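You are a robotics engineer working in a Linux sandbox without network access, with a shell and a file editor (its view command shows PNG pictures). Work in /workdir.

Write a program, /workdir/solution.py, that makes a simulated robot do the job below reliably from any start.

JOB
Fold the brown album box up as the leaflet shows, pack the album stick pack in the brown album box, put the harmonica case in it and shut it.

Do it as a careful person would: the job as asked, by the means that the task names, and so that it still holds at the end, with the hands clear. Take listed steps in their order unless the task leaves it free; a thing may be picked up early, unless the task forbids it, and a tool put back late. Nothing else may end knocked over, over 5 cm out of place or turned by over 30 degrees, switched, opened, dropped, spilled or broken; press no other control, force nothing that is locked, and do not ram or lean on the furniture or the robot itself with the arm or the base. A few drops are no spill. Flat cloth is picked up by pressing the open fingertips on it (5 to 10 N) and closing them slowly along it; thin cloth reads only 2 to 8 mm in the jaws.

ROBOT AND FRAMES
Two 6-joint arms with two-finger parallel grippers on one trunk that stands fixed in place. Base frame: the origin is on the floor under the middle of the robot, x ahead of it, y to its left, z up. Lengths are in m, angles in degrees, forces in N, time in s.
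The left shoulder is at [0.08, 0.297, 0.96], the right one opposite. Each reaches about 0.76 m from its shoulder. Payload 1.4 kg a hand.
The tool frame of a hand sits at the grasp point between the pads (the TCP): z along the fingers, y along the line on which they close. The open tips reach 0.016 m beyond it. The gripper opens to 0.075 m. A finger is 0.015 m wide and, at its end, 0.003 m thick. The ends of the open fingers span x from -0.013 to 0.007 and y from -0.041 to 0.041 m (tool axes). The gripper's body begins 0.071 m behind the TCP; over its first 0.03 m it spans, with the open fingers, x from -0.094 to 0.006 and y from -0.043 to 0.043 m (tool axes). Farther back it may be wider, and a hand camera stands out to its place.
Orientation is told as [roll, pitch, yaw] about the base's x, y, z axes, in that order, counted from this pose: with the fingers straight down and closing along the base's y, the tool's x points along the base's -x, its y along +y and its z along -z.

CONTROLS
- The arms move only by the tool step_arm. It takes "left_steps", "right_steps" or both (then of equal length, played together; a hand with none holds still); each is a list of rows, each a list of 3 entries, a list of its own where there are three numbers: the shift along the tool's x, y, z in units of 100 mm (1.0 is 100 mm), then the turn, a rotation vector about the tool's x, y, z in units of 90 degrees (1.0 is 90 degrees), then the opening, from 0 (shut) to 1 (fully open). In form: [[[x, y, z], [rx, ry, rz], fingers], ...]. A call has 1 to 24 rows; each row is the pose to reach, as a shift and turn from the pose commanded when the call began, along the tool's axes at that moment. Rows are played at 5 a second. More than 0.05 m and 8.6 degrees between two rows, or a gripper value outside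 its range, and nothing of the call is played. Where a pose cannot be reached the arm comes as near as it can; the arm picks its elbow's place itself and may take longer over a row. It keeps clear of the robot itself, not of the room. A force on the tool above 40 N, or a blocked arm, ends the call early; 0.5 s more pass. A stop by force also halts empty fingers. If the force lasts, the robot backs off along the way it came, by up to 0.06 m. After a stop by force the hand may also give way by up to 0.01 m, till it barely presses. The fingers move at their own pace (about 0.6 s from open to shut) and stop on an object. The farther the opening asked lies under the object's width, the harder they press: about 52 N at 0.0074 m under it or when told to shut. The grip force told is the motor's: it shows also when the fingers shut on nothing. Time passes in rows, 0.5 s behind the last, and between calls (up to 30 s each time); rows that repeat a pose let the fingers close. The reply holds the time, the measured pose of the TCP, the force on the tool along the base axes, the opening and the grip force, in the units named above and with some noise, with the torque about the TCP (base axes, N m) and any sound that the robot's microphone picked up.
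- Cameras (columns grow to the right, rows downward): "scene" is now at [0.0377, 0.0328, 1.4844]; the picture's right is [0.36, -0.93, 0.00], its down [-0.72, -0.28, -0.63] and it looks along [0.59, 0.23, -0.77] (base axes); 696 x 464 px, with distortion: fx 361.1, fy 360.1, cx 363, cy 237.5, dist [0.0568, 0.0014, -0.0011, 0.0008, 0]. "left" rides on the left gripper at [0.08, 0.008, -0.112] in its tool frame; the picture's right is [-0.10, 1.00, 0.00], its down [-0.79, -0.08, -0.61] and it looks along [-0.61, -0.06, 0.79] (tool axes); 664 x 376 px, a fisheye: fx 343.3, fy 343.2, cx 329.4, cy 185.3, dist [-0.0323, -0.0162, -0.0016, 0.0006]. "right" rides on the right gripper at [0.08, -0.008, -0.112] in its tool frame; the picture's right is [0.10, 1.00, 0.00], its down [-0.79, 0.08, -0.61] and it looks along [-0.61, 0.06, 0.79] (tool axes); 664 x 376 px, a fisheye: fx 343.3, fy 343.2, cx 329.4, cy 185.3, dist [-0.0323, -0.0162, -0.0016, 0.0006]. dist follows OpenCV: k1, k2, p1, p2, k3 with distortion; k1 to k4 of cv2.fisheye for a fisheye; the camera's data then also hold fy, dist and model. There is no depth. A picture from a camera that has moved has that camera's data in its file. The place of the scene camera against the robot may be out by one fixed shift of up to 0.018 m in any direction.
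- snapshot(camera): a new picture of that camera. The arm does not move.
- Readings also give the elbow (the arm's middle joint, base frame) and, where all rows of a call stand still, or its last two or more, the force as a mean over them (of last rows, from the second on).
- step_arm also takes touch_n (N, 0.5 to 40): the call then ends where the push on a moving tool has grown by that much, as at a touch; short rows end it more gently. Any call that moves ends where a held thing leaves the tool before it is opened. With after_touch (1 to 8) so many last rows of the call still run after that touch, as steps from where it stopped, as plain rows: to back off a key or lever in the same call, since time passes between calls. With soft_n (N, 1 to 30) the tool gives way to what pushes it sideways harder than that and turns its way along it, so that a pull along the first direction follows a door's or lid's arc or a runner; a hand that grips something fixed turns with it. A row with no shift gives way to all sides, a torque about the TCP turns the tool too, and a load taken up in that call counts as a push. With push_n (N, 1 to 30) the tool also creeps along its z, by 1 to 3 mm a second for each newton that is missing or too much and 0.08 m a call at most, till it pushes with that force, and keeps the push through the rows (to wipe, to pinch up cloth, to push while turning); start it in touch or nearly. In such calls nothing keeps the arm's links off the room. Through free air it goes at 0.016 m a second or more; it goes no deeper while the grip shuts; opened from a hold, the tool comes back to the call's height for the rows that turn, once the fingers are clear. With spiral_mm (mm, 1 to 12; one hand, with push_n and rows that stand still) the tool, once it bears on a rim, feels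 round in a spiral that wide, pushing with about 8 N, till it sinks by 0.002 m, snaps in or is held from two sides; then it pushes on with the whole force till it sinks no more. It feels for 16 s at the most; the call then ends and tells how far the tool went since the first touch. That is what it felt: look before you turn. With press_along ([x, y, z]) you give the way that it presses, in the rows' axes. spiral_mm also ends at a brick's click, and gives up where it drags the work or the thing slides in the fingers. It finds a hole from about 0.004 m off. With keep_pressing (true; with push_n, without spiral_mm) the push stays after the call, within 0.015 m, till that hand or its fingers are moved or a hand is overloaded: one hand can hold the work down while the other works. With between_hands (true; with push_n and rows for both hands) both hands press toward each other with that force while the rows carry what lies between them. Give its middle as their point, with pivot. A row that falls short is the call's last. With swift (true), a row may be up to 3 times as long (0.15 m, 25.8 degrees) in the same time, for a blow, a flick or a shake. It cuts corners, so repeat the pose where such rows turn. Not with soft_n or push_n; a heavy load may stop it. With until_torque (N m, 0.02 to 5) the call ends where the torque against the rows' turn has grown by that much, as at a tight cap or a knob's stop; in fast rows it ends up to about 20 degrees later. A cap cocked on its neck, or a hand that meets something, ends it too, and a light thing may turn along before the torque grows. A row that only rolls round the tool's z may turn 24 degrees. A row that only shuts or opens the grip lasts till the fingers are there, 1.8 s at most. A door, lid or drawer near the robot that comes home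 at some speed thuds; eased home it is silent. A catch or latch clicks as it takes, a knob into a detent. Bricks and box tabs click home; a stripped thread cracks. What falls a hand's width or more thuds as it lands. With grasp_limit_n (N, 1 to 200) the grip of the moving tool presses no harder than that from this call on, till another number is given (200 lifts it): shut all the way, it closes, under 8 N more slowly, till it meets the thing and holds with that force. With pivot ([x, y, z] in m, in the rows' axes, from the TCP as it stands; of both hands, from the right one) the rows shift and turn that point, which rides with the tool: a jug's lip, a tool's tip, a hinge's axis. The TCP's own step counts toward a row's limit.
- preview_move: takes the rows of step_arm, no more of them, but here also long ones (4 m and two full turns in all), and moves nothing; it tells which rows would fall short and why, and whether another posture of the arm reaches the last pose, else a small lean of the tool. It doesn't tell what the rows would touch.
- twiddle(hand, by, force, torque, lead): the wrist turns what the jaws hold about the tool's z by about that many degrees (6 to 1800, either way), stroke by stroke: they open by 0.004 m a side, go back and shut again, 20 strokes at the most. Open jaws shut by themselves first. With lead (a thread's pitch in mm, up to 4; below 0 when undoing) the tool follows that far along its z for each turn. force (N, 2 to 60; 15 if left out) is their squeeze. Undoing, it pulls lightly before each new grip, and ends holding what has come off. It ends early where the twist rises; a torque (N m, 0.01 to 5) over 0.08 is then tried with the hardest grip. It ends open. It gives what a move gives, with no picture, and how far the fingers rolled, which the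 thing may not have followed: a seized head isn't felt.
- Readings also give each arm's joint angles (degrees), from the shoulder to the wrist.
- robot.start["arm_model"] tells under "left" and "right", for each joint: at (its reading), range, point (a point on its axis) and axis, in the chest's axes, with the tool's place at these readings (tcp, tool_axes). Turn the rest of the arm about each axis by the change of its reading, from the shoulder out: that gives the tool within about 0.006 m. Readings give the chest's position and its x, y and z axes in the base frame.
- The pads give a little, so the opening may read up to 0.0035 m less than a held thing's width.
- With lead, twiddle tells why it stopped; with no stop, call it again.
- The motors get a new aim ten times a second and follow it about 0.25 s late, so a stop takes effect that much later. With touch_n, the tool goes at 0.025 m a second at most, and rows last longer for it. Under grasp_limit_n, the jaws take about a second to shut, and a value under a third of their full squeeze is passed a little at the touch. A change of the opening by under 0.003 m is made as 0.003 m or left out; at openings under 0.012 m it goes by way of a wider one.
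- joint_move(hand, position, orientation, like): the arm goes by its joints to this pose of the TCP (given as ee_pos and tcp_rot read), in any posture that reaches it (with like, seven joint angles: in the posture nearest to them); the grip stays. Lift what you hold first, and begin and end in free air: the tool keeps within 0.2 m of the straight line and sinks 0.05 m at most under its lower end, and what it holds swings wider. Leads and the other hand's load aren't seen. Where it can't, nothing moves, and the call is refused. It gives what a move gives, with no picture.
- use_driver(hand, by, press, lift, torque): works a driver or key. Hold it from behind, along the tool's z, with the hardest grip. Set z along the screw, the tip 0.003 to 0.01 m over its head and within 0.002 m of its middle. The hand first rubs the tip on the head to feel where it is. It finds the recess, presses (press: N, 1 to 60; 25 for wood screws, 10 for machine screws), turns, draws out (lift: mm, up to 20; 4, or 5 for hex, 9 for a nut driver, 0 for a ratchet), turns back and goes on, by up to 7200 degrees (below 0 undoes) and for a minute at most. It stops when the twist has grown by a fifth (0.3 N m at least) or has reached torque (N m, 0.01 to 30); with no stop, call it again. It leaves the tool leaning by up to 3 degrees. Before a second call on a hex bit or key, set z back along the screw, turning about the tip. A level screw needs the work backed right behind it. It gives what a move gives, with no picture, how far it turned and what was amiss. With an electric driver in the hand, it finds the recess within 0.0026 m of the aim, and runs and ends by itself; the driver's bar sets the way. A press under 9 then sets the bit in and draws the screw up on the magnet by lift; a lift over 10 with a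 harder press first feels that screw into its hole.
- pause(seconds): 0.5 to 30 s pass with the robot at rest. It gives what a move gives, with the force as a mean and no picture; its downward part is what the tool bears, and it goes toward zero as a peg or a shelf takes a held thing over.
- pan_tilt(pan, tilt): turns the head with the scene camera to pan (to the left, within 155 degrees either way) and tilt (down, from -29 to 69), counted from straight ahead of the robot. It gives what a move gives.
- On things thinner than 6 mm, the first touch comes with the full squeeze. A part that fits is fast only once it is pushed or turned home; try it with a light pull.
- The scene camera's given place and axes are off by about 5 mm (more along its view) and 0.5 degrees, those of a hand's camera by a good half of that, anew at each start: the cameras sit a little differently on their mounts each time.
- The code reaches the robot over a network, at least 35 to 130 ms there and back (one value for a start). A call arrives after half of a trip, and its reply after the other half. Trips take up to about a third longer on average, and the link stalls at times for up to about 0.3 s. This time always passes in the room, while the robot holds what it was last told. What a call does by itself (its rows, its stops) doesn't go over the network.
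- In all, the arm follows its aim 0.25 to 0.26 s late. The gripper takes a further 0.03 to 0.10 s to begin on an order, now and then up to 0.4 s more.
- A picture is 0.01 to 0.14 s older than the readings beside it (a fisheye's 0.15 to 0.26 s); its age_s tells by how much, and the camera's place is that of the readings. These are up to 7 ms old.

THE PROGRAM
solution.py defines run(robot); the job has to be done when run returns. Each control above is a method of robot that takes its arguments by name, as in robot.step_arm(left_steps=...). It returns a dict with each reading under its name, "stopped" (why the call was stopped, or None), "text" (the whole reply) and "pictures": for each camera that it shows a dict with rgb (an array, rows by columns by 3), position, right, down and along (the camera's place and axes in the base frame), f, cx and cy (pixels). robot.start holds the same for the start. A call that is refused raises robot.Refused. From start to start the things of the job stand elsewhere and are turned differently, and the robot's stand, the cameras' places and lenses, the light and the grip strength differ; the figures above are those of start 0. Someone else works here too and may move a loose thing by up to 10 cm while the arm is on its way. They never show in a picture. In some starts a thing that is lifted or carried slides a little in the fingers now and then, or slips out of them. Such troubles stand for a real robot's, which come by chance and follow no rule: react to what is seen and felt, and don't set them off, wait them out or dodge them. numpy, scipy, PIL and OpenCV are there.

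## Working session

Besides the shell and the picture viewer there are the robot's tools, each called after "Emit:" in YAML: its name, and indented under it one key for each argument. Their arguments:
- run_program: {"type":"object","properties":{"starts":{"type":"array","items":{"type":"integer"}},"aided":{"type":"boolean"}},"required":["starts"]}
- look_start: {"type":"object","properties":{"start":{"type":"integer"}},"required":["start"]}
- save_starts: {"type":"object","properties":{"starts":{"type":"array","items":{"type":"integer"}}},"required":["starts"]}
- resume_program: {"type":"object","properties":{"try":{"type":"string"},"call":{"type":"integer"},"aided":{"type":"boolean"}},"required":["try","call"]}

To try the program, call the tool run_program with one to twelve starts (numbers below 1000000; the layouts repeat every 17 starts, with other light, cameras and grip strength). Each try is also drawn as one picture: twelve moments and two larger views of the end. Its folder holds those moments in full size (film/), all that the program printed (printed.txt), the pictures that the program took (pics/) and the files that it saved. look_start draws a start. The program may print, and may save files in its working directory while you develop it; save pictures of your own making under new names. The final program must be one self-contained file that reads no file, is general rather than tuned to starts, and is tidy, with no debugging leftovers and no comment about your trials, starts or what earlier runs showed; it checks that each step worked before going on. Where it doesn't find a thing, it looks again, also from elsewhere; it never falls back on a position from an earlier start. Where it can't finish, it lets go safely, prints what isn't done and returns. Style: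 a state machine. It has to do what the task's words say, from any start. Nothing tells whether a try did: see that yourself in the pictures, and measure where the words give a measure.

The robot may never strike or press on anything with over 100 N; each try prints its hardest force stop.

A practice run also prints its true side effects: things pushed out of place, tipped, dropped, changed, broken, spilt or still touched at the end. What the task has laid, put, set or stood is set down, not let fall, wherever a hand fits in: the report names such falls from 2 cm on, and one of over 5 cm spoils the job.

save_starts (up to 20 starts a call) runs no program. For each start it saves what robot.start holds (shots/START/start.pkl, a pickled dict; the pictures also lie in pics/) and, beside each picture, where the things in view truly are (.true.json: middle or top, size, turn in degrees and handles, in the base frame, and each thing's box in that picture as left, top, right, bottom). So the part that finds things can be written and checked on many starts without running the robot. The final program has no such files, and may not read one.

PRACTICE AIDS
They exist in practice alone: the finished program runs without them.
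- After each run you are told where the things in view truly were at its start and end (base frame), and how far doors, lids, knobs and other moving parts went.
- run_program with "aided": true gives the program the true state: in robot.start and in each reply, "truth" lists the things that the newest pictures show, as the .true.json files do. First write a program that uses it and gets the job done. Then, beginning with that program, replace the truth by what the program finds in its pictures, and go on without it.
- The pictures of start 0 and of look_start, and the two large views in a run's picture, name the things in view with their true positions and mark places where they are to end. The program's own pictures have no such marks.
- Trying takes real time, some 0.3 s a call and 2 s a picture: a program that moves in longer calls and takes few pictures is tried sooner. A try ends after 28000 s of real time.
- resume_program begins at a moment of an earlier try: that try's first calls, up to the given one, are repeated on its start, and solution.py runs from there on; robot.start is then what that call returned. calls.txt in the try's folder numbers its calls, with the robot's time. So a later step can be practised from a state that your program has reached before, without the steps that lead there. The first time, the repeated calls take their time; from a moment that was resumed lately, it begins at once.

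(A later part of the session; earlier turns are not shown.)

```bash
cd /workdir/dev; cat f1.py f1t.py r1.py r2.py embed.py
```

```text
LENGTH = {"side": 49.2, "wing": 42.2, "flap": 43.3, "inner": 52.3, "front": 49.0}
WIDE = 75.0


class Straddle:
    """A hand set across a crease; places are (out, up) in mm from the middle of the crease."""

    def __init__(self, frames, crease, along, flip, lean):
        parent, point, out, _ = PANELS[crease]
        R, offset = (part[NAMES.index(parent)] for part in frames)
        self.out = unit(R @ (*out, 0) * (1, 1, 0))
        self.axis = np.cross(self.out, EZ)
        self.origin = offset + (R @ (*point, THICK / 2) + self.axis * along) / 1000
        if crease == 'inner':
            R, offset = (part[NAMES.index('front')] for part in frames)
            self.origin = offset + (R @ (0, -133.8, THICK / 2) + self.axis * along) / 1000
        self.length, self.flip = LENGTH[crease.split()[0]], flip
        self.upright = rot(self.out * lean) @ np.array([-flip * self.axis, flip * self.out, -EZ]).T
        self.corner = -0.0055 * np.sign(self.upright[2, 0].round(2))

    def edge(self, angle):
        """The lower corner of the panel's free edge."""
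        return np.array([self.length * cos(angle) + 1.5 * sin(angle), self.length * sin(angle) - 1.5 * cos(angle)])

    def pose(self, place, aside, tilt, gap, press=0, inward=0, twist=0, squeeze=0):
        """The point of the fingers' end that lies `aside` mm outward of their middle is at `place`."""
        return Pose(self.origin + (self.out * place[0] + EZ * place[1]) / 1000, rot(self.axis * tilt) @ self.upright,
                    gap / 1000, (self.corner, self.flip * aside / 1000, TIP_Z), -EZ * press - self.out * inward,
                    -self.axis * twist, max(gap - squeeze, 0) / 1000)

    def heel(self, depth, tilt, gap, up=0, **loads):
        """The inner finger stands `depth` mm inside the crease."""
        return self.pose((-depth - 3, 1.5 + up), -gap / 2 - 3, tilt, gap, **loads)

    def toe(self, place, tilt, gap, **loads):
        """The outer fingertip is at `place`."""
        return self.pose(place, gap / 2, tilt, gap, **loads)

    def depth(self, angle):
        """How far inside the crease the inner finger can stand with the outer one clear of the edge."""
        return min(WIDE - self.edge(angle)[0] - 7, self.length + 6)

    def measure(self, at):
        return np.array([(at - self.origin) @ self.out, (at - self.origin)[2]]) * 1000


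def stand(arm, grip, angle):
    """Sets the open hand down across the crease; gives where the inner finger stands and the pose."""
    depth = grip.depth(angle)
    arm.glide(grip.heel(depth, -2.3, WIDE, 8))
    pose = grip.heel(depth, -2.3, WIDE, press=3, twist=0.12)
    arm.glide(pose, speed=0.02)
    depth = -grip.measure(arm.here(pose.point).at)[0] - 3
    return depth, grip.heel(depth, -2.3, WIDE, press=3, twist=0.12)


def lift(arm, grip, angle, top):
    reach = grip.edge(angle)[0]
    arm.glide(grip.toe((reach + 7, 8 + grip.edge(angle)[1]), -4.5, WIDE), grip.toe((reach + 7, 5), -4.5, WIDE))
    arm.glide(grip.toe((reach + 7, -1.5), -4.5, WIDE, press=2.5), grip.toe((reach - 2, -1.5), -4.5, WIDE, press=2, inward=1), speed=0.02); rep('  nudged')
    now = grip.measure(arm.here(grip.toe((0, 0), 0, WIDE).point).at)[0]
    grip.origin = grip.origin + grip.out * min(0, now - reach) / 1000
    depth = WIDE - max(now, reach)
    last = grip.heel(depth, -3.5, WIDE, press=3, twist=0.12)
    angles = np.arange(angle, 100.0)
    x, z = grip.edge(angles) + [[depth + 3], [-1.5]]
    overlap = max(0.0, z[0] + 3)
    spans = np.sqrt(x * x + z * z - overlap ** 2)
    tilts = (np.arctan2(z, x) - np.arctan2(overlap, spans)) / RAD
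    way = [grip.heel(depth, -2.3, WIDE, press=20, twist=0.2),
           grip.heel(depth, -2.3, spans[0] - 3, press=20, twist=0.2, inward=4, squeeze=15)]
    arm.glide(*way, dwell=4, start=last, grasp_limit_n=17); rep('  squeezed')
    slack = arm.width * 1000 - (spans[0] - 3)
    rise = [grip.heel(depth, t, np.interp(t, tilts[:tilts.argmax()], spans[:tilts.argmax()]) - 3 + slack, press=21, inward=3, squeeze=3 + (t + 2.3) / 8)
            for t in np.linspace(-2.3, top, 5)[1:]]
    arm.glide(*rise, start=way[-1], spin=45, grasp_limit_n=200); rep('  tilted')
    loose = grip.heel(depth, top, WIDE, press=6)
    arm.glide(loose, dwell=2, start=rise[-1])
    arm.glide(grip.heel(depth, 0, WIDE, press=1), grip.heel(depth, 0, WIDE, 35), start=loose)


def scoop(arm, grip, angle, top):
    reach, height = grip.edge(angle)
    bite, middle = height, 0.62 * grip.length * cos(angle)
    gap = 2 * (reach + 7 - middle)
    arm.glide(grip.pose((middle, 35), 0, -3, gap), grip.pose((middle, 10), 0, -3, gap))
    last = grip.pose((middle, 1), 0, -3, gap, press=4)
    arm.glide(last, speed=0.02); rep('  down')
    last = grip.pose((middle, 1), 0, -3, gap / 2, press=4, squeeze=WIDE)
    arm.glide(last, start=last, dwell=7, grasp_limit_n=20); rep('  shut')
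    way = []
    for a in np.linspace(angle + 12, 90, 9):
        x, z = grip.edge(a)
        way.append(grip.toe((x, z - bite), 0, bite * cos(a) / sin(a) + 3 / sin(a), press=3, squeeze=10))
    arm.glide(*way, start=last, speed=0.025, grasp_limit_n=200); last = way[-1]; rep('  scooped')
    r = grip.length - bite
    way = [grip.pose((-r * sin(t), r * cos(t)), 0, t, 3, press=2, squeeze=3) for t in (0, top / 2, top)]
    arm.glide(*way, start=last); rep('  tilted')
    back = [grip.pose((-r * sin(t), r * cos(t)), 0, t, 3, squeeze=3) for t in (top / 2, 0)]
    arm.glide(*back, grip.pose((10, r + 3), 0, 0, 45), grip.pose((14, 62), 0, 0, 55), start=way[-1], speed=0.04)


def iron(arm, grip, angle, top, goal):
    depth, last = stand(arm, grip, angle)
    foot = np.array([-depth - 3, 1.5])
    if depth * cos(top) < grip.length:
        goal = min(goal, 88 + top + np.arcsin(depth * cos(top) / grip.length) / RAD)
    way = [grip.heel(depth, -2.3, WIDE, press=18)]
    for a in np.append(np.arange(angle, goal - 5, 10), goal):
        tilt = np.clip((a - angle) * 0.6, 0, top)
        x, z = grip.edge(a) - foot
        span = x * cos(tilt) + z * sin(tilt)
        if a > 90 + tilt:
            x, z = grip.edge(a) * (1 - 9 / grip.length) - foot
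            tilt = min(tilt, np.arctan2(z, x) / RAD)
            span = ((depth + 3) * sin(a) + 1.5 * cos(a) + 1.5) / sin(a - tilt)
        way.append(grip.heel(depth, tilt, span - 3, press=19, squeeze=0.7))
    arm.glide(*way, start=last, dwell=2, grasp_limit_n=200); rep('  ironed d %.0f goal %.0f gap %.0f th %.0f' % (depth, goal, span - 3, tilt))
    away = [grip.heel(depth, tilt, span - 3 + (WIDE - span + 3) * k / 4, press=12) for k in range(1, 5)]
    arm.glide(*away, grip.heel(depth, 0, WIDE, press=2), grip.heel(depth, 0, WIDE, 60), start=way[-1])


class Ear:
    """A hand that takes an ear from above and swings it about its upright crease."""

    def __init__(self, frames, crease, flip):
        parent, point, out, _ = PANELS[crease]
        R, offset = (part[NAMES.index(parent)] for part in frames)
        self.out = R @ (*out, 0)
        self.axis = np.cross(self.out, R[:, 2])
        self.up = self.axis * np.sign(self.axis[2])
        self.origin = offset + R @ (np.sign(point[0]) * 130, point[1], THICK / 2) / 1000
        self.flip = flip

    def pose(self, angle, gap, up=0, turn=None, squeeze=0):
        out = rot(self.axis * angle) @ self.out
        x = rot(self.axis * (angle if turn is None else turn)) @ self.out * self.flip
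        R = np.array([x, np.cross(-self.up, x), -self.up]).T
        return Pose(self.origin + (out * (30 + 4 * self.flip) + self.up * up) / 1000, R, gap / 1000, aim=max(gap - squeeze, 0) / 1000)


def swing(arm, ear, angle, first, goal):
    arm.glide(ear.pose(angle, 45, 35, first), ear.pose(angle, 45, 0, first), dwell=1)
    held = ear.pose(first, 3, squeeze=3)
    arm.glide(ear.pose((angle + first) / 2, 20, 0, first), held, dwell=2, speed=0.03, grasp_limit_n=200); rep('  held')
    way = [ear.pose(a, 3, squeeze=3) for a in np.linspace(first, goal, 10)]
    arm.glide(*way, start=held, spin=42, dwell=5); rep('  swung')
    rest = goal * 0.53
    arm.glide(*[ear.pose(a, 3, squeeze=3) for a in np.linspace(goal, max(rest, first), 5)], start=way[-1], spin=42)
    arm.glide(ear.pose(rest, 35, 0, max(rest, first)), ear.pose(rest, 35, 0, max(rest, first)), ear.pose(rest, 35, 50, max(rest, first)))


def sweep(arm, grip, end):
    """end: (out, up) of the chain's free edge."""
    gap = 55
    def tip(place, tilt, gap=gap, **k): return grip.pose(place, -gap / 2 - 1.5, tilt, gap, **k)
    radius, first = np.hypot(*end), np.arctan2(end[1], end[0]) / RAD
    arm.glide(tip(end + (16, 25), -12), tip((end[0] + 16, max(14, end[1] - 24)), -12))
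    way = [tip((r * cos(a), r * sin(a) - 20), -12) for r, a in zip(np.linspace(radius, 88, 4), np.linspace(first, 62, 4))]
    arm.glide(*way, speed=0.05); rep('  raised')
    arm.glide(tip((22, 68), -12), tip((2, 76), -12), speed=0.05); rep('  upright')
    for part in ((25, 45), (70, 90), (110, 130)):
        arm.glide(*[tip((-3 - 31 * sin(t), 50 + 30 * cos(t)), -12 * min(1, (130 - t) / 40), 45 if t > 60 else gap) for t in part], speed=0.04); rep('  over %d' % part[-1])
    arm.glide(*[tip((-7 - 30 * sin(t), 49 + 31 * cos(t)), 0, 30 * sin(t) + 10) for t in (140, 155, 170)], speed=0.02, dwell=1, grasp_limit_n=200); rep('  down')
    arm.glide(grip.pose((-3.2, 18), 0, 0, 9.5, squeeze=9.5), dwell=5); rep('  squeezed')
    arm.glide(grip.pose((-3.2, 18), 0, 0, 40), dwell=3); rep('  opened')
    arm.glide(grip.pose((-3.2, 100), 0, 0, 40))

CUR = {}
def rep(tag):
    rig, arm, g, c = CUR['rig'], CUR['arm'], CUR.get('grip'), CUR['crease']; w = arm.width
    s = ''
    if g: s = 'B%s A%s th %.0f' % (g.measure(arm.here((g.corner, -g.flip * w / 2, TIP_Z)).at).round(), g.measure(arm.here((g.corner, g.flip * w / 2, TIP_Z)).at).round(), rotvec(arm.tool()[1] @ g.upright.T) @ g.axis)
    P(rig.n, tag, s, 'w %.0f g %.0f' % (w * 1e3, rig.reply[arm.hand + '_grip_force']), ' '.join(x for x in tstate(rig.reply).split() if x.startswith((short(c) + '=', 'box')) or c in ('inner', 'front', 'lid')))
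def fold(rig, hand, crease, along, want, top=28):
    b = rig.belief; arm = rig.arms[hand]; CUR.update(rig=rig, arm=arm, crease=crease)
    room, flip, lean = max((min(joint_room(hand, q.tcp, q.R) for q in (Straddle(b.frames(), crease, along, f, l).heel(22, t, 70) for t in (0, top))) - abs(l), f, l) for f in (1, -1) for l in (0,)); P(crease, 'room %.0f' % room, flip, lean)
    g = Straddle(b.frames(), crease, along, flip, lean); arm.jump(g.heel(22, 0, 75, 100))
    for k in range(8):
        angle = b.angles()[crease] + (b.angles()['top'] if crease == 'inner' else 0)
        if angle > want - 3: break
        g = Straddle(b.frames(), crease, along, flip, lean); arm.glide(g.heel(g.depth(angle), 0, 75, 25 + g.edge(angle)[1]), dwell=1)
        b.loosen(b.part['box'], [3, 3, 1.5]); SEEN[hand] = 1; look(rig, hand); rig.off = b.box - truepose(things(rig.reply['truth']))
        g = CUR['grip'] = Straddle(b.frames(), crease, along, flip, lean)
        if angle < 14: lift(arm, g, angle, max(21, top))
        elif angle < 38: scoop(arm, g, angle, min(top, 28))
        else: iron(arm, g, angle, top, want + 75)
        mirror(rig, True); rep('stroke %d' % k)
    arm.glide(g.heel(22, 0, 75, 100))
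def drag(rig, hand, at, goal):
    b = rig.belief; arm = rig.arms[hand]; p = W(b, *at, 3); v = p - ROOT[hand]; R = ori(np.arctan2(v[1], v[0]) / RAD); box = b.box.copy()
    arm.jump(Pose(p + EZ * 0.08, R, 0.075)); arm.glide(Pose(p + EZ * 0.01, R, 0.075)); last = Pose(p, R, 0.075, push=-EZ * 8); arm.glide(last, speed=0.02)
    F = CARD.frames(goal, {}); q = F[1][0] + F[0][0] @ np.array([*at, 3]) / 1000; g = Pose(q, rot(EZ * (goal[2] - box[2])) @ R, 0.075, push=-EZ * 8 + unit(q - p) * 4)
    arm.glide(g, start=last, speed=0.05, spin=20); arm.glide(g.but(push=-EZ), g.but(at=q + EZ * 0.08, push=0 * EZ), start=g); mirror(rig, True); P('dragged', goal, tstate(rig.reply))

def save(rig, tag):
    b = rig.belief; P('CHECKPOINT', tag, rig.n, tstate(rig.reply))
    pickle.dump((b.x, b.cov, b.mount, rig.off, rig.n, dict(SEEN), [{k: v for k, v in vars(a).items() if k != 'rig'} for a in rig.arms.values()]), open('state_%s.pkl' % tag, 'wb'))
def restore(robot, blob):
    import base64
    x, cov, mount, off, n, seen, arms = pickle.loads(base64.b64decode(blob)); rig = Rig.__new__(Rig); rig.robot = robot; rig.reply = robot.start
    b = rig.belief = Belief(dict(robot.start, pictures={h: dict(right=EX, down=EY, along=EZ, position=EX) for h in ROOT})); b.x, b.cov, b.mount, rig.off, rig.n = x, cov, mount, off, n; SEEN.update(seen)
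    rig.arms = {h: Arm(h, rig) for h in ROOT}
    for a, d in zip(rig.arms.values(), arms): vars(a).update(d)
    return rig, b
def ear(rig, hand, crease, goal=125):
    b = rig.belief; arm = rig.arms[hand]; CUR.update(rig=rig, arm=arm, crease=crease, grip=None); angle = b.angles()[crease]; opts = []
    for f in (1, -1):
        e = Ear(b.frames(), crease, f); ts = np.arange(angle, goal + 1, 4.); ok = np.array([joint_room(hand, q.tcp, q.R) > 7 for q in (e.pose(t, 3) for t in ts)])
        if ok[:12].any():
            i = ok.argmax(); j = i + np.append(~ok[i:], True).argmax() - 1; opts.append((ts[j] - 0.01 * ts[i], f, ts[i], ts[j]))
    _, flip, first, goal = max(opts); P(crease, flip, first, goal)
    arm.jump(Ear(b.frames(), crease, flip).pose(angle, 75, 70, first)); rig.call('pause', seconds=0.5)
    b.loosen(b.part['box'], [3, 3, 1.5]); look(rig, hand, True); rig.off = b.box - truepose(things(rig.reply['truth']))
    swing(arm, Ear(b.frames(), crease, flip), angle, first, goal); mirror(rig, True); rep('let go')
def best(hand, make, options):
    return max((min(joint_room(hand, q.tcp, q.R) for q in make(*o)) * 1.0, o) for o in options)

def front(rig):
    b = rig.belief; L, R = rig.arms['left'], rig.arms['right']; CUR.update(rig=rig, arm=R, crease='front')
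    mk = lambda f, l, al: Straddle(b.frames(), 'front', al, f, l)
    room, o = max((min(min(joint_room('right', q.tcp, q.R) for q in (mk(f, l, 0).pose(p, 0, t, 50) for p, t in (((110, 15), -12), ((30, 90), -12), ((-20, 50), 0), ((0, 18), 0)))), 25) - abs(l) / 3, (f, l, 0)) for f in (1, -1) for l in range(-40, 41, 5)); P('front', room, o)
    park(rig, 'left')
    for tilt, roll in ((0, 0), (0, 60), (10, -50)):
        q = mk(*o).pose((60, 130), 0, tilt, 75); R.jump(q.but(R=q.R @ rot(EZ * roll * 0.5))); rig.call('pause', seconds=0.5); look(rig, 'right', True)
    R.jump(mk(*o).pose((140, 100), 0, -12, 75))
    hk = lambda f: Straddle(b.frames(), 'front', 0, f, 0)
    room, f = max((joint_room('left', q.tcp, q.R), f) for f in (1, -1) for q in [hk(f).pose((-135, 1.5), 0, 15, 20)]); P('holder', room, f)
    h = hk(f); L.jump(h.pose((-135, 90), 0, 15, 3)); L.glide(h.pose((-135, 10), 0, 15, 3)); L.glide(h.pose((-135, 1.5), 0, 15, 3, press=10), speed=0.02)
    g = CUR['grip'] = mk(*o); F = b.frames(); i = NAMES.index('inner'); end = g.measure(F[1][i] + F[0][i] @ (0, -0.1861, 0)); P('end', end, tstate(rig.reply))
    sweep(R, g, end)
    L.glide(h.pose((-135, 90), 0, 15, 3)); mirror(rig, True); park(rig, 'right')
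def run(robot):
    rig, b = setup(robot); mirror(rig, True)
    drag(rig, 'left', (0, 0), np.array([415, 165, 5.]) if b.box[2] < 10 else b.box + [-10, -30, 0])
    for c in ('side L', 'side R'): fold(rig, 'left', c, 0, 93)
    save(rig, 'sides')
    for c in ('front ear L', 'front ear R', 'back ear L', 'back ear R'): ear(rig, 'left', c)
    save(rig, 'ears')
    park(rig, 'left'); rig.view('scene'); P(tstate(rig.reply))
def run(robot):
    rig, b = restore(robot, BLOB); L, R = rig.arms['left'], rig.arms['right']
    drag(rig, 'left', (0, 0), np.array([385, 215, 26.]))
    ear(rig, 'left', 'back ear L')
    drag(rig, 'left', (0, 0), np.array([355, 215, 26.]))
    fold(rig, 'left', 'inner', 0, 36, 36)
    save(rig, 'inner')
    front(rig)
    save(rig, 'front')
    park(rig, 'left'); rig.view('scene'); P(tstate(rig.reply))
import sys,glob,base64
run=sorted(glob.glob('/workdir/runs/%s*'%sys.argv[1]))[-1]
open('/workdir/dev/st.py','w').write('BLOB = %r\n'%base64.b64encode(open(f'{run}/state_{sys.argv[2]}.pkl','rb').read()))
```

```bash
cd /workdir/runs; ls; ls 024_start13 024_start13/film; cat 024_start13/log.txt; cat ../dev/mont.py; ls /workdir /workdir/shots | head -50
```

```text
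002_start6
003_start6
004_start4
005_start4
006_start15
007_start15
007_start2
008_start14
008_start15
009_start14
009_start15
010_start14
011_start14
011_start15
012_start10
012_start16
012_start4
012_start8
013_start10
013_start8
014_start10
014_start8
015_start10
015_start16
016_start10
016_start8
017_start0
017_start1
017_start2
017_start3
017_start4
017_start5
017_start6
017_start7
017_start8
018_start10
018_start11
018_start12
018_start13
018_start14
018_start15
018_start16
018_start9
019_start10
019_start7
020_start10
020_start13
021_start10
021_start13
022_start13
023_start13
024_start13
024_start13:
calls.txt
film
film.png
log.txt
pics
printed.txt
solution.py
state_front.pkl
state_inner.pkl
v243_left.png
v275_right.png
v278_right.png
v281_right.png

024_start13/film:
00_218s.png
01_231s.png
02_258s.png
03_273s.png
04_304s.png
05_321s.png
06_356s.png
07_376s.png
08_417s.png
09_442s.png
10_486s.png
11_486s.png
dragged [385. 215.  26.] inner=5 feL=62 sL=80 beR=62 feR=52 sR=80 top=5 box(377,225,27,z1,t0)
back ear L -1 8.1 124.09999999999998
  TEXT 244 left hand out of reach, approached as far as the arm can: row 2 (row 2: the arm would meet the robot's body; short by 0.012 m and 1.0 degrees)
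  TEXT 245 left hand out of reach, approached as far as the arm can: row 4 (row 4: the arm would meet the robot's body; short by 0.004 m and 0.0 degrees)
245   held  w 35 g 0 box(377,225,27,z1,t0)
  TEXT 246 left hand out of reach, approached as far as the arm can: row 1 (row 1: the arm would meet the robot's body; short by 0.033 m and 2.0 degrees)
246   swung  w 0 g 45 box(377,225,27,z1,t0)
248 let go  w 35 g 0 beL=12 box(388,221,29,z1,t0)
dragged [355. 215.  26.] inner=5 beL=12 feL=62 sL=82 beR=62 feR=52 sR=80 top=5 box(363,216,27,z0,t0)
inner room 41 -1 0
258   nudged B[-25.   4.] A[50. -1.] th -4 w 75 g 0 inner=5 beL=12 feL=62 sL=82 beR=62 feR=52 sR=80 top=5 box(363,216,27,z0,t0)
259   squeezed B[-22.  -2.] A[52. -4.] th -2 w 74 g 13 inner=6 beL=12 feL=62 sL=82 beR=62 feR=52 sR=80 top=5 box(363,216,27,z0,t0)
260   tilted B[-19.  -1.] A[26. 31.] th 36 w 54 g 2 inner=33 beL=12 feL=62 sL=82 beR=62 feR=52 sR=80 top=23 box(358,226,27,z0,t0)
262 stroke 0 B[-24.  36.] A[51. 36.] th -0 w 75 g 0 inner=10 beL=12 feL=62 sL=82 beR=62 feR=52 sR=80 top=6 box(355,230,27,z1,t0)
266   down B[3. 1.] A[55. -2.] th -3 w 53 g 0 inner=10 beL=12 feL=62 sL=82 beR=62 feR=52 sR=80 top=6 box(355,230,27,z1,t0)
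267   shut B[16.  5.] A[49.  3.] th -3 w 34 g 16 inner=17 beL=12 feL=62 sL=82 beR=62 feR=52 sR=80 top=5 box(356,228,27,z1,t0)
268   scooped B[ 4. 37.] A[ 6. 37.] th 1 w 2 g 60 inner=71 beL=12 feL=62 sL=82 beR=62 feR=52 sR=80 top=18 box(355,229,27,z1,t0)
269   tilted B[-18.  34.] A[-17.  35.] th 28 w 2 g 60 front=2 inner=96 beL=12 feL=62 sL=82 beR=62 feR=55 sR=80 top=19 box(353,235,26,z0,t0)
270 stroke 1 B[-14.  61.] A[42. 61.] th -0 w 55 g 0 front=1 inner=47 beL=12 feL=62 sL=82 beR=62 feR=55 sR=80 top=8 box(350,241,27,z1,t0)
CHECKPOINT inner 271 front=1 inner=47 beL=12 feL=62 sL=82 beR=62 feR=55 sR=80 top=8 box(350,241,27,z1,t0)
front 13.333333333333334 (-1, 35, 0)
holder 43.04262493250533 -1
end [83.6 41. ] front=1 inner=47 beL=12 feL=62 sL=82 beR=62 feR=55 sR=80 top=8 box(350,241,27,z0,t0)
287   raised B[58. 46.] A[112.  37.] th -10 w 55 g 0 front=11 inner=68 beL=12 feL=62 sL=82 beR=62 feR=55 sR=80 top=13 box(350,241,27,z1,t0)
288   upright B[ 9. 74.] A[63. 64.] th -11 w 55 g 0 inner=47 beL=12 feL=62 sL=82 beR=62 feR=55 sR=80 top=7 box(350,241,27,z0,t0)
289   over 45 B[-22.  72.] A[32. 61.] th -12 w 55 g 0 inner=47 beL=12 feL=62 sL=82 beR=62 feR=55 sR=80 top=7 box(350,241,27,z0,t0)
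290   over 90 B[-30.  47.] A[14. 38.] th -12 w 45 g 0 inner=47 beL=12 feL=62 sL=82 beR=62 feR=55 sR=80 top=7 box(350,241,27,z0,t0)
291   over 130 B[-23.  30.] A[23. 30.] th 0 w 45 g 0 inner=47 beL=12 feL=62 sL=82 beR=62 feR=55 sR=80 top=7 box(350,241,27,z0,t0)
292   down B[-12.  15.] A[ 3. 15.] th -0 w 15 g 0 inner=47 beL=12 feL=62 sL=82 beR=62 feR=55 sR=80 top=7 box(350,241,27,z0,t0)
293   squeezed B[-4. 17.] A[-4. 17.] th 0 w 0 g 46 inner=47 beL=12 feL=62 sL=82 beR=62 feR=55 sR=80 top=7 box(350,241,27,z0,t0)
294   opened B[-25.  19.] A[15. 19.] th -0 w 40 g 0 inner=47 beL=12 feL=62 sL=82 beR=62 feR=55 sR=80 top=7 box(350,241,27,z0,t0)
CHECKPOINT front 297 beL=12 feL=62 sL=82 beR=62 feR=55 sR=80 top=7 box(350,241,27,z0,t0)
beL=12 sL=82 beR=62 sR=80 box(350,241,27,z0,t0)
import sys,glob,cv2,numpy as np,os
# usage: mont.py run cols scale name...   (names: 004_left, film/03, or a glob)
if os.path.exists('/tmp/m.png'): os.remove('/tmp/m.png')
run=sorted(glob.glob('/workdir/runs/%s*'%(sys.argv[1] if sys.argv[1]!='-' else '')))[-1]; cols=int(sys.argv[2]); sc=float(sys.argv[3])
ims=[]
for n in sys.argv[4:]:
    crop=None
    if ':' in n: n,c=n.split(':'); crop=list(map(int,c.split(',')))
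    fs=sorted(glob.glob(f'{run}/pics/{n}.png')+glob.glob(f'{run}/{n}.png')+glob.glob(f'{run}/{n}.jpg'))
    for f in fs:
        im=cv2.imread(f)
        if '/pics/' in f and 'scene' not in f: im=cv2.rotate(im,cv2.ROTATE_180)
        if crop: im=im[crop[1]:crop[3],crop[0]:crop[2]]
        im=cv2.resize(im,None,fx=sc,fy=sc,interpolation=cv2.INTER_AREA if sc<1 else cv2.INTER_CUBIC)
        cv2.putText(im,os.path.basename(f)[:-4],(3,14),0,0.5,(0,255,255),1); ims.append(im)
W=max(i.shape[1] for i in ims); rows=[]
for k in range(0,len(ims),cols):
    g=ims[k:k+cols]; H=max(i.shape[0] for i in g); r=np.zeros((H,W*cols,3),np.uint8)
    for j,i in enumerate(g): r[:i.shape[0],j*W:j*W+i.shape[1]]=i
    rows.append(r)
cv2.imwrite('/tmp/m.png',np.vstack(rows))
/workdir:
dev
pics
runs
shots
solution.py
start0

/workdir/shots:
0
1
10
11
12
13
14
15
16
2
3
4
5
6
7
8
9
```

View /workdir/start0/pics/000_scene.png

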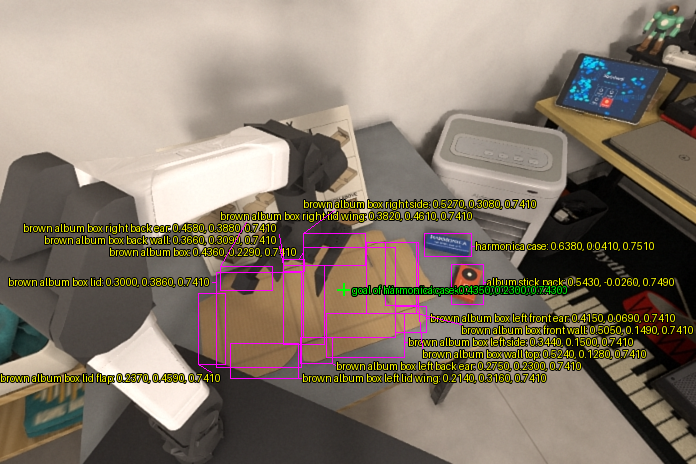

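```bash
cd /workdir/dev; python3 mont.py 024 3 0.62 'film/0[5-9]*' 'film/10*'; cat /workdir/runs/024_start13/printed.txt | tail -20; python3 -c "
import cv2;print(cv2.imread('/workdir/runs/024_start13/film/10_486s.png').shape)"
```

```text
(400, 640, 3)
```

View /tmp/m.png

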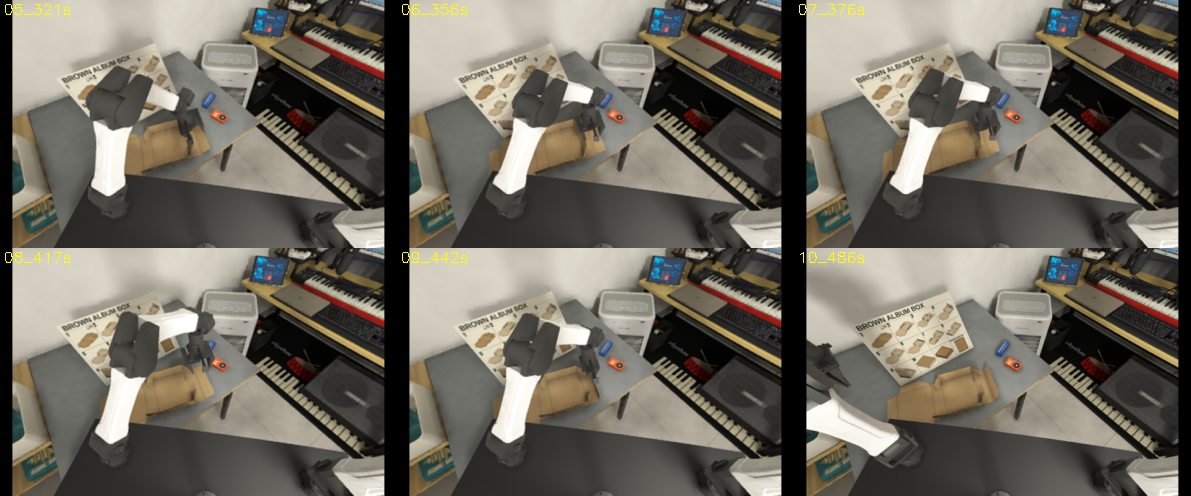

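```bash
cd /workdir/dev; python3 - <<'E'
s=open('f1.py').read()
i=s.index('def sweep')
s=s[:i]+'''def polar(r, a):
    return r * np.array([cos(a), sin(a)])


def lip_point(front, lip, s):
    """A point of the inner wall, s mm from its crease, with the front wall and itself at these slopes."""
    return polar(48.9, front) + polar(6.5, front + 0.4 * (lip - front)) + polar(s, lip)


def hoist(arm, grip, front, lip, top=25):
    def held(f, l, gap=3, s=20, **k): return grip.pose(lip_point(f, l, s), 0, l - 90, gap, **k)
    first = max(lip, 72)
    at = lip_point(front, lip, 24)
    arm.glide(grip.pose(at + polar(50, first), 0, first - 90, 55), grip.pose(at, 0, first - 90, 55), dwell=1); rep('  around')
    last = held(front, first, squeeze=3)
    arm.glide(last, dwell=3, speed=0.02, grasp_limit_n=200); rep('  gripped')
    way = [held(f, l, squeeze=3) for f, l in zip(np.linspace(front, 100, 11), np.linspace(first, 90 + top, 11))]
    arm.glide(*way[:6], start=last, speed=0.04); rep('  half')
    arm.glide(*way[6:], start=way[5], speed=0.04, dwell=8); rep('  hoisted')
    arm.glide(*[held(f, 105, squeeze=3) for f in (85, 70, 55)], start=way[-1], speed=0.04)
    arm.glide(held(50, 100, 55), held(50, 100, 55), held(50, 100, 55, 75)); rep('  let go')


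def sweep(arm, grip, front, lip):
    def tip(place, tilt, gap, **k): return grip.pose(place, -gap / 2 - 1.5, tilt, gap, **k)
    def touch(f, l, s): return lip_point(f, l, s) + polar(3, l - 90)
    def astride(place, tilt, **k):
        return tip(place, tilt, max(9.5, (2.5 - place[0]) / cos(tilt) - 1.5), **k)
    start = touch(front, lip, 16)
    arm.glide(tip(start + (25, 55), -20, 40), tip(start + (12, 0), -20, 40)); rep('  behind')
    arm.glide(*[tip(touch(f, l, 16), -20, 40) for f, l in zip(np.linspace(front, 92, 6), np.linspace(lip, 178, 6))], speed=0.04); rep('  level')
    arm.glide(astride(touch(90, 185, 22), -25), astride(touch(90, 200, 24), -25), speed=0.02, dwell=1); rep('  backed')
    for l, t in ((220, -15), (240, -5), (258, 0)):
        arm.glide(astride(touch(90, l, 26), t), speed=0.02); rep('  over %d' % l)
    arm.glide(grip.pose((-3.2, 22), 0, 0, 9.5, squeeze=9.5), dwell=5); rep('  squeezed')
    arm.glide(grip.pose((-3.2, 22), 0, 0, 40), dwell=3); rep('  opened')
    arm.glide(grip.pose((-3.2, 100), 0, 0, 40))
'''
open('f1.py','w').write(s)
s=open('f1t.py').read()
i=s.index("    g = CUR['grip'] = mk(*o); F")
s=s[:i]+'''    g = CUR['grip'] = mk(*o)
    def chain():
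        mirror(rig); a = b.angles(); return a['front'], a['front'] + a['top'] + a['inner']
    hoist(R, g, *chain()); save(rig, 'hoisted')
    sweep(R, g, *chain())
    L.glide(h.pose((-135, 90), 0, 15, 3)); mirror(rig, True); park(rig, 'right')
'''
open('f1t.py','w').write(s)
E
cat > r2.py <<'E'
def run(robot):
    rig, b = restore(robot, BLOB); L, R = rig.arms['left'], rig.arms['right']
    front(rig)
    save(rig, 'front')
    park(rig, 'left'); rig.view('scene'); P(tstate(rig.reply))
E
python3 embed.py 024 inner; ./mk.sh xp.py f1.py f1t.py st.py r2.py
```

```text
(no output)
```

Emit:
resume_program:
  try: "024_start13"
  call: 271
  aided: true

```text
start 13: the program ran to its end; ended at 503 s after 33 calls; force stops 0; side effects: none; picture: runs/025_start13/film.png
truly, at the start (base frame, m): brown album box middle [0.414, 0.234, 0.741], turned 37.0 degrees; album stick pack middle [0.547, 0.004, 0.749], turned 61.0 degrees; brown album box inside top [0.413, 0.235, 0.743], turned 37.0 degrees; harmonica case middle [0.652, 0.072, 0.751], turned -22.0 degrees; brown album box back wall middle [0.35, 0.318, 0.741], turned to -0.0 degrees (shut 90.0, open 0.0); brown album box left back ear middle [0.254, 0.244, 0.741], turned to 0.0 degrees (shut 90.0, open 0.0); brown album box left side middle [0.318, 0.16, 0.741], turned to 0.0 degrees (shut 90.0, open 0.0); brown album box lid middle [0.289, 0.399, 0.741], turned to 0.0 degrees (shut 90.0, open 0.0); brown album box left lid wing middle [0.199, 0.334, 0.741], turned to 0.0 degrees (shut 90.0, open 0.0); brown album box right back ear middle [0.446, 0.391, 0.741], turned to 0.0 degrees (shut 90.0, open 0.0); brown album box right side middle [0.511, 0.307, 0.741], turned to 0.0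 degrees (shut 90.0, open 0.0); brown album box right lid wing middle [0.375, 0.468, 0.741], turned to 0.0 degrees (shut 90.0, open 0.0); brown album box front wall middle [0.479, 0.149, 0.741], turned to -0.0 degrees (shut 90.0, open 0.0); brown album box left front ear middle [0.383, 0.075, 0.741], turned to -0.0 degrees (shut 90.0, open 0.0); brown album box lid flap middle [0.23, 0.475, 0.741], turned to 0.0 degrees (shut 90.0, open 0.0); brown album box wall top middle [0.496, 0.127, 0.741], turned to -0.0 degrees (shut 90.0, open 0.0)
truly, at the end (base frame, m): brown album box middle [0.348, 0.241, 0.741], turned 26.0 degrees; album stick pack middle [0.547, 0.004, 0.749], turned 61.0 degrees; brown album box inside top [0.348, 0.243, 0.743], turned 26.0 degrees; harmonica case middle [0.652, 0.072, 0.751], turned -22.0 degrees; brown album box lid flap middle [0.216, 0.515, 0.741], turned to 0.0 degrees (shut 90.0, open 0.0); brown album box lid middle [0.258, 0.428, 0.742], turned to -0.1 degrees (shut 90.0, open 0.0); brown album box right lid wing middle [0.357, 0.479, 0.742], turned to 0.2 degrees (shut 90.0, open 0.0); brown album box left lid wing middle [0.157, 0.383, 0.742], turned to 0.3 degrees (shut 90.0, open 0.0); brown album box right back ear middle [0.379, 0.358, 0.771], turned to 61.8 degrees (shut 90.0, open 0.0); brown album box left back ear middle [0.216, 0.294, 0.767], turned to 12.7 degrees (shut 90.0, open 0.0); brown album box back wall middle [0.302, 0.337, 0.742], turned to 0.1 degrees (shut 90.0, open 0.0); album box leaflet middle [0.565, 0.46, 0.873], turned -45.0 degrees; brown album box right side middle [0.44, 0.286, 0.766], turned to 77.2 degrees (shut 90.0, open 0.0); brown album box left side middle [0.257, 0.197, 0.766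], turned to 77.2 degrees (shut 90.0, open 0.0); teal band t-shirt middle [0.112, 0.846, 0.776], its own corners (two of the hem, then the upper outer ends) [[0.053, 0.899, 0.745], [0.109, 0.853, 0.745], [0.077, 0.741, 0.745], [0.127, 0.939, 0.745]], the middle of its top edge [0.155, 0.77, 0.749], 21% lying open; shirt basket middle [0.103, 0.841, 0.785], turned -135.0 degrees
truly, parts that move: brown album box back wall turns from 90 (shut) to 0 (open) degrees: -0 at the start, -0 to 4.5 on the way, 0.1 at the end; brown album box left back ear turns from 90 (shut) to 0 (open) degrees: 0 at the start, 0 to 12.7 on the way, 12.7 at the end; brown album box left side turns from 90 (shut) to 0 (open) degrees: 0 at the start, 0 to 93.6 on the way, 77.2 at the end; brown album box lid turns from 90 (shut) to 0 (open) degrees: 0 at the start, -0.3 to 0 on the way, -0.1 at the end; brown album box left lid wing turns from 90 (shut) to 0 (open) degrees: 0 at the start, 0 to 0.3 on the way, 0.3 at the end; brown album box right back ear turns from 90 (shut) to 0 (open) degrees: 0 at the start, 0 to 62 on the way, 61.8 at the end; brown album box right side turns from 90 (shut) to 0 (open) degrees: 0 at the start, 0 to 79.5 on the way, 77.2 at the end; brown album box right lid wing turns from 90 (shut) to 0 (open) degrees: 0 at the start, 0 to 0.2 on the way, 0.2 at the end
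```

```bash
cd /workdir/runs; cat $(ls -d * | tail -1)/log.txt
```

```text
front 13.333333333333334 (-1, 35, 0)
holder 43.05451735138914 -1
286   around B[44. 28.] A[96. 11.] th -18 w 55 g 0 front=1 inner=47 beL=12 feL=62 sL=82 beR=62 feR=55 sR=80 top=8 box(350,241,27,z0,t0)
287   gripped B[63. 23.] A[65. 22.] th -18 w 2 g 60 inner=60 beL=12 feL=62 sL=82 beR=62 feR=55 sR=80 top=12 box(350,241,27,z0,t0)
288   half B[47. 57.] A[49. 57.] th 7 w 2 g 60 back=4 front=18 inner=62 beL=12 feL=62 sL=78 beR=62 feR=55 sR=80 top=12 box(350,241,27,z7,t4)
289   hoisted B[23. 69.] A[25. 70.] th 28 w 2 g 60 back=2 front=46 inner=58 beL=13 feL=70 sL=70 beR=62 feR=68 sR=68 top=12 box(348,239,25,z4,t2)
291   let go B[ -5. 112.] A[ 50. 121.] th 10 w 55 g 0 front=26 inner=47 beL=13 feL=64 sL=70 beR=62 feR=58 sR=67 top=8 box(348,241,26,z0,t0)
CHECKPOINT hoisted 291 front=26 inner=47 beL=13 feL=64 sL=70 beR=62 feR=58 sR=67 top=8 box(348,241,26,z0,t0)
292   behind B[69. 39.] A[107.  25.] th -20 w 40 g 0 front=26 inner=47 beL=13 feL=64 sL=70 beR=62 feR=58 sR=67 top=8 box(348,241,26,z0,t0)
293   level B[-7. 61.] A[31. 48.] th -18 w 40 g 0 front=85 inner=63 beL=13 feL=99 sL=69 beR=62 feR=101 sR=68 top=13 box(348,241,26,z0,t0)
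294   backed B[-21.  59.] A[ 9. 45.] th -25 w 33 g 0 front=97 inner=59 beL=13 feL=115 sL=73 beR=62 feR=116 sR=72 top=12 box(348,241,26,z0,t0)
295   over 220 B[-21.  58.] A[ 8. 51.] th -15 w 30 g 0 front=96 inner=59 beL=13 feL=112 sL=73 beR=62 feR=114 sR=72 top=12 box(349,241,26,z0,t0)
296   over 240 B[-20.  59.] A[ 3. 57.] th -5 w 24 g 0 front=95 inner=60 beL=13 feL=108 sL=74 beR=62 feR=109 sR=74 top=12 box(349,241,26,z0,t0)
297   over 258 B[-22.  58.] A[-7. 58.] th -1 w 14 g 0 front=94 inner=63 beL=13 feL=106 sL=75 beR=62 feR=107 sR=75 top=12 box(349,241,26,z0,t0)
298   squeezed B[-20.  57.] A[-20.  57.] th -2 w 0 g 46 front=94 inner=68 beL=13 feL=105 sL=77 beR=62 feR=106 sR=76 top=13 box(349,241,26,z0,t0)
299   opened B[-24.  56.] A[15. 56.] th 0 w 39 g 0 front=94 inner=68 beL=13 feL=106 sL=77 beR=62 feR=106 sR=77 top=14 box(349,241,26,z0,t0)
CHECKPOINT front 302 front=51 inner=48 beL=13 feL=77 sL=77 beR=62 feR=77 sR=77 top=8 box(348,241,26,z0,t0)
beL=13 sL=77 beR=62 sR=77 box(348,241,26,z0,t0)
```

```bash
cd /workdir/runs; cat 022_start13/log.txt | cut -c1-170 | tail -48; cat 023_start13/log.txt | cut -c1-150 | head -24; grep -l preview_move */solution.py; cat ../dev/e5.py ../dev/e6.py | head -40
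```

```text
43   scooped B[ 1. 34.] A[ 7. 34.] th 1 w 6 g 18 sL=70 box(431,231,38,z0,t0)
44   tilted B[-22.  33.] A[-21.  34.] th 27 w 2 g 61 sL=116 box(427,225,38,z0,t0)
45 stroke 2 B[-15.  62.] A[41. 62.] th -0 w 56 g 0 sL=57 box(427,226,37,z1,t0)
50   ironed d 38 goal 159 gap 17 th 28 B[-25.   2.] A[-10.  10.] th 31 w 17 g 5 sL=136 box(425,224,37,z0,t0)
51 stroke 3 B[-37.  60.] A[38. 61.] th 0 w 75 g 0 sL=71 box(425,224,37,z0,t0)
56   ironed d 47 goal 168 gap 13 th 28 B[-26.   6.] A[-15.  13.] th 33 w 13 g 6 sL=140 box(423,223,37,z0,t0)
57 stroke 4 B[-46.  61.] A[29. 61.] th 0 w 75 g 0 sL=77 box(424,223,37,z1,t0)
62   ironed d 54 goal 168 gap 17 th 24 B[-34.   6.] A[-20.  14.] th 29 w 17 g 4 sL=140 box(425,225,38,z0,t0)
63 stroke 5 B[-53.  61.] A[21. 61.] th 0 w 75 g 0 sL=80 box(425,226,38,z1,t0)
68   ironed d 53 goal 168 gap 16 th 26 B[-32.   6.] A[-18.  14.] th 31 w 16 g 5 sL=141 box(425,225,38,z0,t0)
69 stroke 6 B[-51.  60.] A[23. 61.] th 0 w 75 g 0 sL=81 box(425,225,38,z0,t0)
74   ironed d 53 goal 168 gap 16 th 26 B[-33.   5.] A[-19.  14.] th 30 w 17 g 5 sL=140 box(425,225,39,z0,t0)
75 stroke 7 B[-51.  60.] A[24. 61.] th 0 w 75 g 0 sL=82 box(426,226,39,z1,t0)
side R room 34 1 0
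81   nudged B[-22.   3.] A[53. -2.] th -4 w 75 g 1 box(426,226,39,z1,t0)
82   squeezed B[-21.  -3.] A[48. -5.] th -2 w 69 g 16 box(427,227,39,z0,t0)
83   tilted B[-19.  -2.] A[34. 18.] th 20 w 57 g 0 sR=11 box(424,225,38,z0,t0)
85 stroke 0 B[-23.  35.] A[52. 35.] th -0 w 75 g 0 sR=11 box(423,224,38,z0,t0)
89   nudged B[-25.   3.] A[50. -3.] th -4 w 75 g 0 sR=11 box(423,224,38,z0,t0)
90   squeezed B[-24.  -3.] A[47. -5.] th -2 w 71 g 14 sR=11 box(423,224,38,z0,t0)
91   tilted B[-23.  -3.] A[32. 18.] th 21 w 58 g 5 sR=39 box(417,220,38,z0,t0)
93 stroke 1 B[-24.  36.] A[50. 36.] th 0 w 75 g 0 sR=17 box(415,219,38,z0,t0)
97   down B[-1. -1.] A[50. -4.] th -4 w 51 g 0 sR=17 box(415,219,38,z0,t0)
98   shut B[13.  4.] A[45.  2.] th -3 w 32 g 17 sR=24 box(415,219,38,z0,t0)
99   scooped B[ 2. 34.] A[ 4. 34.] th 0 w 2 g 30 sR=90 box(418,221,37,z1,t0)
100   tilted B[-20.  30.] A[-18.  31.] th 28 w 2 g 29 sR=117 box(413,216,37,z1,t0)
101 stroke 2 B[-12.  63.] A[43. 63.] th 0 w 55 g 0 sR=58 box(411,214,37,z1,t0)
106   ironed d 43 goal 167 gap 13 th 28 B[-28.   4.] A[-17.  11.] th 31 w 13 g 5 sR=138 box(410,213,37,z0,t0)
107 stroke 3 B[-42.  61.] A[33. 61.] th 0 w 75 g 0 sR=72 box(405,208,36,z0,t0)
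112   ironed d 56 goal 168 gap 19 th 22 B[-40.   6.] A[-23.  14.] th 25 w 20 g 4 sR=140 box(403,206,36,z0,t0)
113 stroke 4 B[-55.  61.] A[20. 61.] th 0 w 75 g 0 sR=78 box(401,204,36,z0,t0)
118   ironed d 57 goal 168 gap 20 th 21 B[-40.   6.] A[-22.  14.] th 25 w 20 g 5 sR=140 box(400,203,35,z0,t0)
119 stroke 5 B[-56.  61.] A[19. 61.] th 0 w 75 g 0 sR=80 box(397,200,35,z0,t0)
  STOP 124 step_arm stopped in row 8 (left hand): the force on the tool passed its limit at 40 N (the readings are from after the stop); the commanded pose is now the mea
124   ironed d 59 goal 168 gap 22 th 19 B[-51.   4.] A[-1. 16.] th 14 w 51 g 0 sR=97 box(392,197,34,z0,t0)
125 stroke 6 B[-58.  57.] A[17. 56.] th -1 w 75 g 0 sR=80 box(374,186,33,z0,t0)
130   ironed d 62 goal 168 gap 24 th 18 B[-48.   4.] A[-26.  13.] th 21 w 24 g 4 sR=141 box(370,183,32,z0,t0)
131 stroke 7 B[-63.  58.] A[12. 57.] th -1 w 75 g 0 sR=82 box(369,181,32,z0,t0)
CHECKPOINT sides 132 sL=81 sR=82 box(369,181,32,z0,t0)
front ear L room -11 -1
137   held  w 2 g 60 box(371,178,32,z1,t1)
138   half  w 2 g 60 feL=65 box(365,185,34,z1,t0)
  TEXT 139 left hand out of reach, approached as far as the arm can: row 11 (row 11: joint 6 at its end (1 is at the shoulder); short by 0.004 m and 7.0 degrees)
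139   swung  w 2 g 60 feL=126 box(348,192,41,z1,t0)
  TEXT 140 left hand out of reach, approached as far as the arm can: row 1 (row 1: joint 6 at its end (1 is at the shoulder); short by 0.004 m and 7.0 degrees)
140   back  w 2 g 60 feL=127 box(347,192,41,z1,t0)
141 let go  w 20 g 0 feL=66 box(346,191,41,z0,t0)
front ear R room -23 1
dragged [350. 210.  32.] sL=81 sR=82 box(358,199,32,z0,t0)
front ear L -1 0.1 124.09999999999998
142   held  w 2 g 60 box(358,199,32,z1,t0)
143   swung  w 2 g 60 feL=121 box(351,201,35,z0,t0)
145 let go  w 35 g 0 feL=63 box(349,202,35,z0,t0)
front ear R 1 24.099999999999998 124.09999999999998
150   held  w 3 g 18 feR=21 box(346,204,33,z2,t1)
151   swung  w 3 g 18 feR=111 box(346,231,23,z3,t1)
153 let go  w 35 g 0 feR=52 box(345,228,22,z1,t0)
back ear L -1 16.099999999999998 124.09999999999998
  TEXT 157 left hand out of reach, approached as far as the arm can: row 2 (row 2: the arm would meet the robot's body; short by 0.01 m and 0.0 degree
  TEXT 158 left hand out of reach, approached as far as the arm can: row 1 (row 1: the arm would meet the robot's body; short by 0.009 m and 1.0 degre
158   held  w 42 g 0 box(345,228,22,z1,t0)
  TEXT 159 left hand out of reach, approached as far as the arm can: row 1 (row 1: the arm would meet the robot's body; short by 0.028 m and 1.0 degre
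159   swung  w 0 g 45 box(345,228,22,z1,t0)
161 let go  w 35 g 0 box(345,228,22,z1,t0)
back ear R 1 0.1 124.09999999999998
166   held  w 2 g 60 box(343,227,22,z1,t0)
167   swung  w 2 g 60 beR=120 box(350,222,25,z1,t0)
169 let go  w 35 g 0 beR=62 box(351,223,26,z1,t0)
CHECKPOINT ears 169 sL=80 beR=62 feR=52 sR=80 box(351,223,26,z1,t0)
inner room 43 -1 0
174   nudged B[-18.   3.] A[57. -2.] th -4 w 75 g 1 feL=63 sL=80 beR=62 feR=52 sR=80 box(351,223,26,z1,t0)
175   squeezed B[-16.  -2.] A[51. -4.] th -2 w 67 g 16 feL=63 sL=80 beR=62 feR=52 sR=80 box(352,223,26,z1,t0)
003_start6/solution.py
004_start4/solution.py
def run(robot):
    rig = Rig(robot)
    for h in ROOT: rig.arms[h].jump(rig.arms[h].here().but(at=rig.arms[h].here().at + EZ * 0.005))
    for h in ROOT: park(rig, h)
    rig.call('pan_tilt', pan=20, tilt=52); v = rig.view('scene'); a = rig.reply.get('truth')
    rig.call('pan_tilt', pan=20, tilt=35); w = rig.view('scene')
    pickle.dump(dict(start={k: x for k, x in robot.start.items()}, views=[(x.picture, x.arms) for x in (v, w)], truth=[a, rig.reply.get('truth')]), open('scan.pkl', 'wb'))
def run(robot):
    rig, b = setup(robot); arm = rig.arms['left']; mirror(rig, True); top = 18
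    for crease, along, lean in (('side L', 0, 0), ('side R', 0, 15), ('wing R', 12, 0), ('wing L', -12, 15), ('flap', 0, 25), ('inner', 0, 0)):
        _, flip, lean = max((min(joint_room('left', q.tcp, q.R) for q in (Pinch(b, crease, along, f, l, 22).pose(t, 0.07) for t in (0, top))), f, l) for f in (1, -1) for l in (lean, -lean)); P(crease, _, flip, lean)
        def rep(tag):
            pB = p.pB(arm.width); h = arm.here(pB); A = arm.here((p.xt, -p.sg * arm.width / 2, TIP_Z)).at - p.H; Bv = h.at - p.H
            P(rig.n, tag, 'B', np.array([Bv @ p.u, Bv[2] + 0.0015]) * 1e3, 'A', np.array([A @ p.u, A[2] + 0.0015]) * 1e3, 'th %.1f w %.1f g %.0f' % (rotvec(h.R @ p.Rv.T) @ p.a, arm.width * 1e3, rig.reply['left_grip_force']), ' '.join(x for x in tstate(rig.reply).split() if x.startswith((short(crease), 'box', 'top'))))
        p = Pinch(b, crease, along, flip, lean, 22); L = p.L * 1e3; d = 75 - L - 7
        arm.jump(p.pose(-2.3, 0.075, 0.09)); rig.call('pause', seconds=0.5); look(rig, 'left')
        for N, Fd, Pin in ((3, 7, 1), (6, 10, 2), (10, 15, 4), (14, 20, 6)):
            p = Pinch(b, crease, along, flip, lean, d); last = p.pose(-2.3, 0.075, 0, 3, twist=0.12); arm.glide(p.pose(-2.3, 0.075, 0.008)); arm.glide(last, speed=0.02)
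            p.B[:2] = arm.here(p.pB(arm.width)).at[:2]
            th, w = p.follow(0, 0); g0 = p.pose(-2.3, 0.075, 0, Fd, twist=0.2); g = p.pose(th, w, 0, Fd, w - 0.02, twist=0.2, inward=Pin)
            arm.glide(g0, g, dwell=6, start=last, grasp_limit_n=N); last = g; rep(' N %d squeeze' % N)
            for th in (6, top):
                ph, w = p.lifted(th, 0); g = p.pose(th, w, 0, Fd + N * sin(th) * 0.7, w - 0.02, inward=Pin); arm.glide(g, start=last, spin=25); last = g; rep('   phi %d w %.0f' % (ph, w * 1e3))
            mirror(rig); got = b.angles()[crease]
            g = p.pose(th, 0.075, 0, 5); arm.glide(g, dwell=2, start=last); arm.glide(p.pose(0, 0.075, 0, 1), p.pose(0, 0.075, 0.03), start=g); mirror(rig, True)
            if got > 8: break
        arm.glide(p.pose(0, 0.075, 0.09)); rep('off')
    park(rig, 'left'); rig.view('scene'); P(tstate(rig.reply))
```

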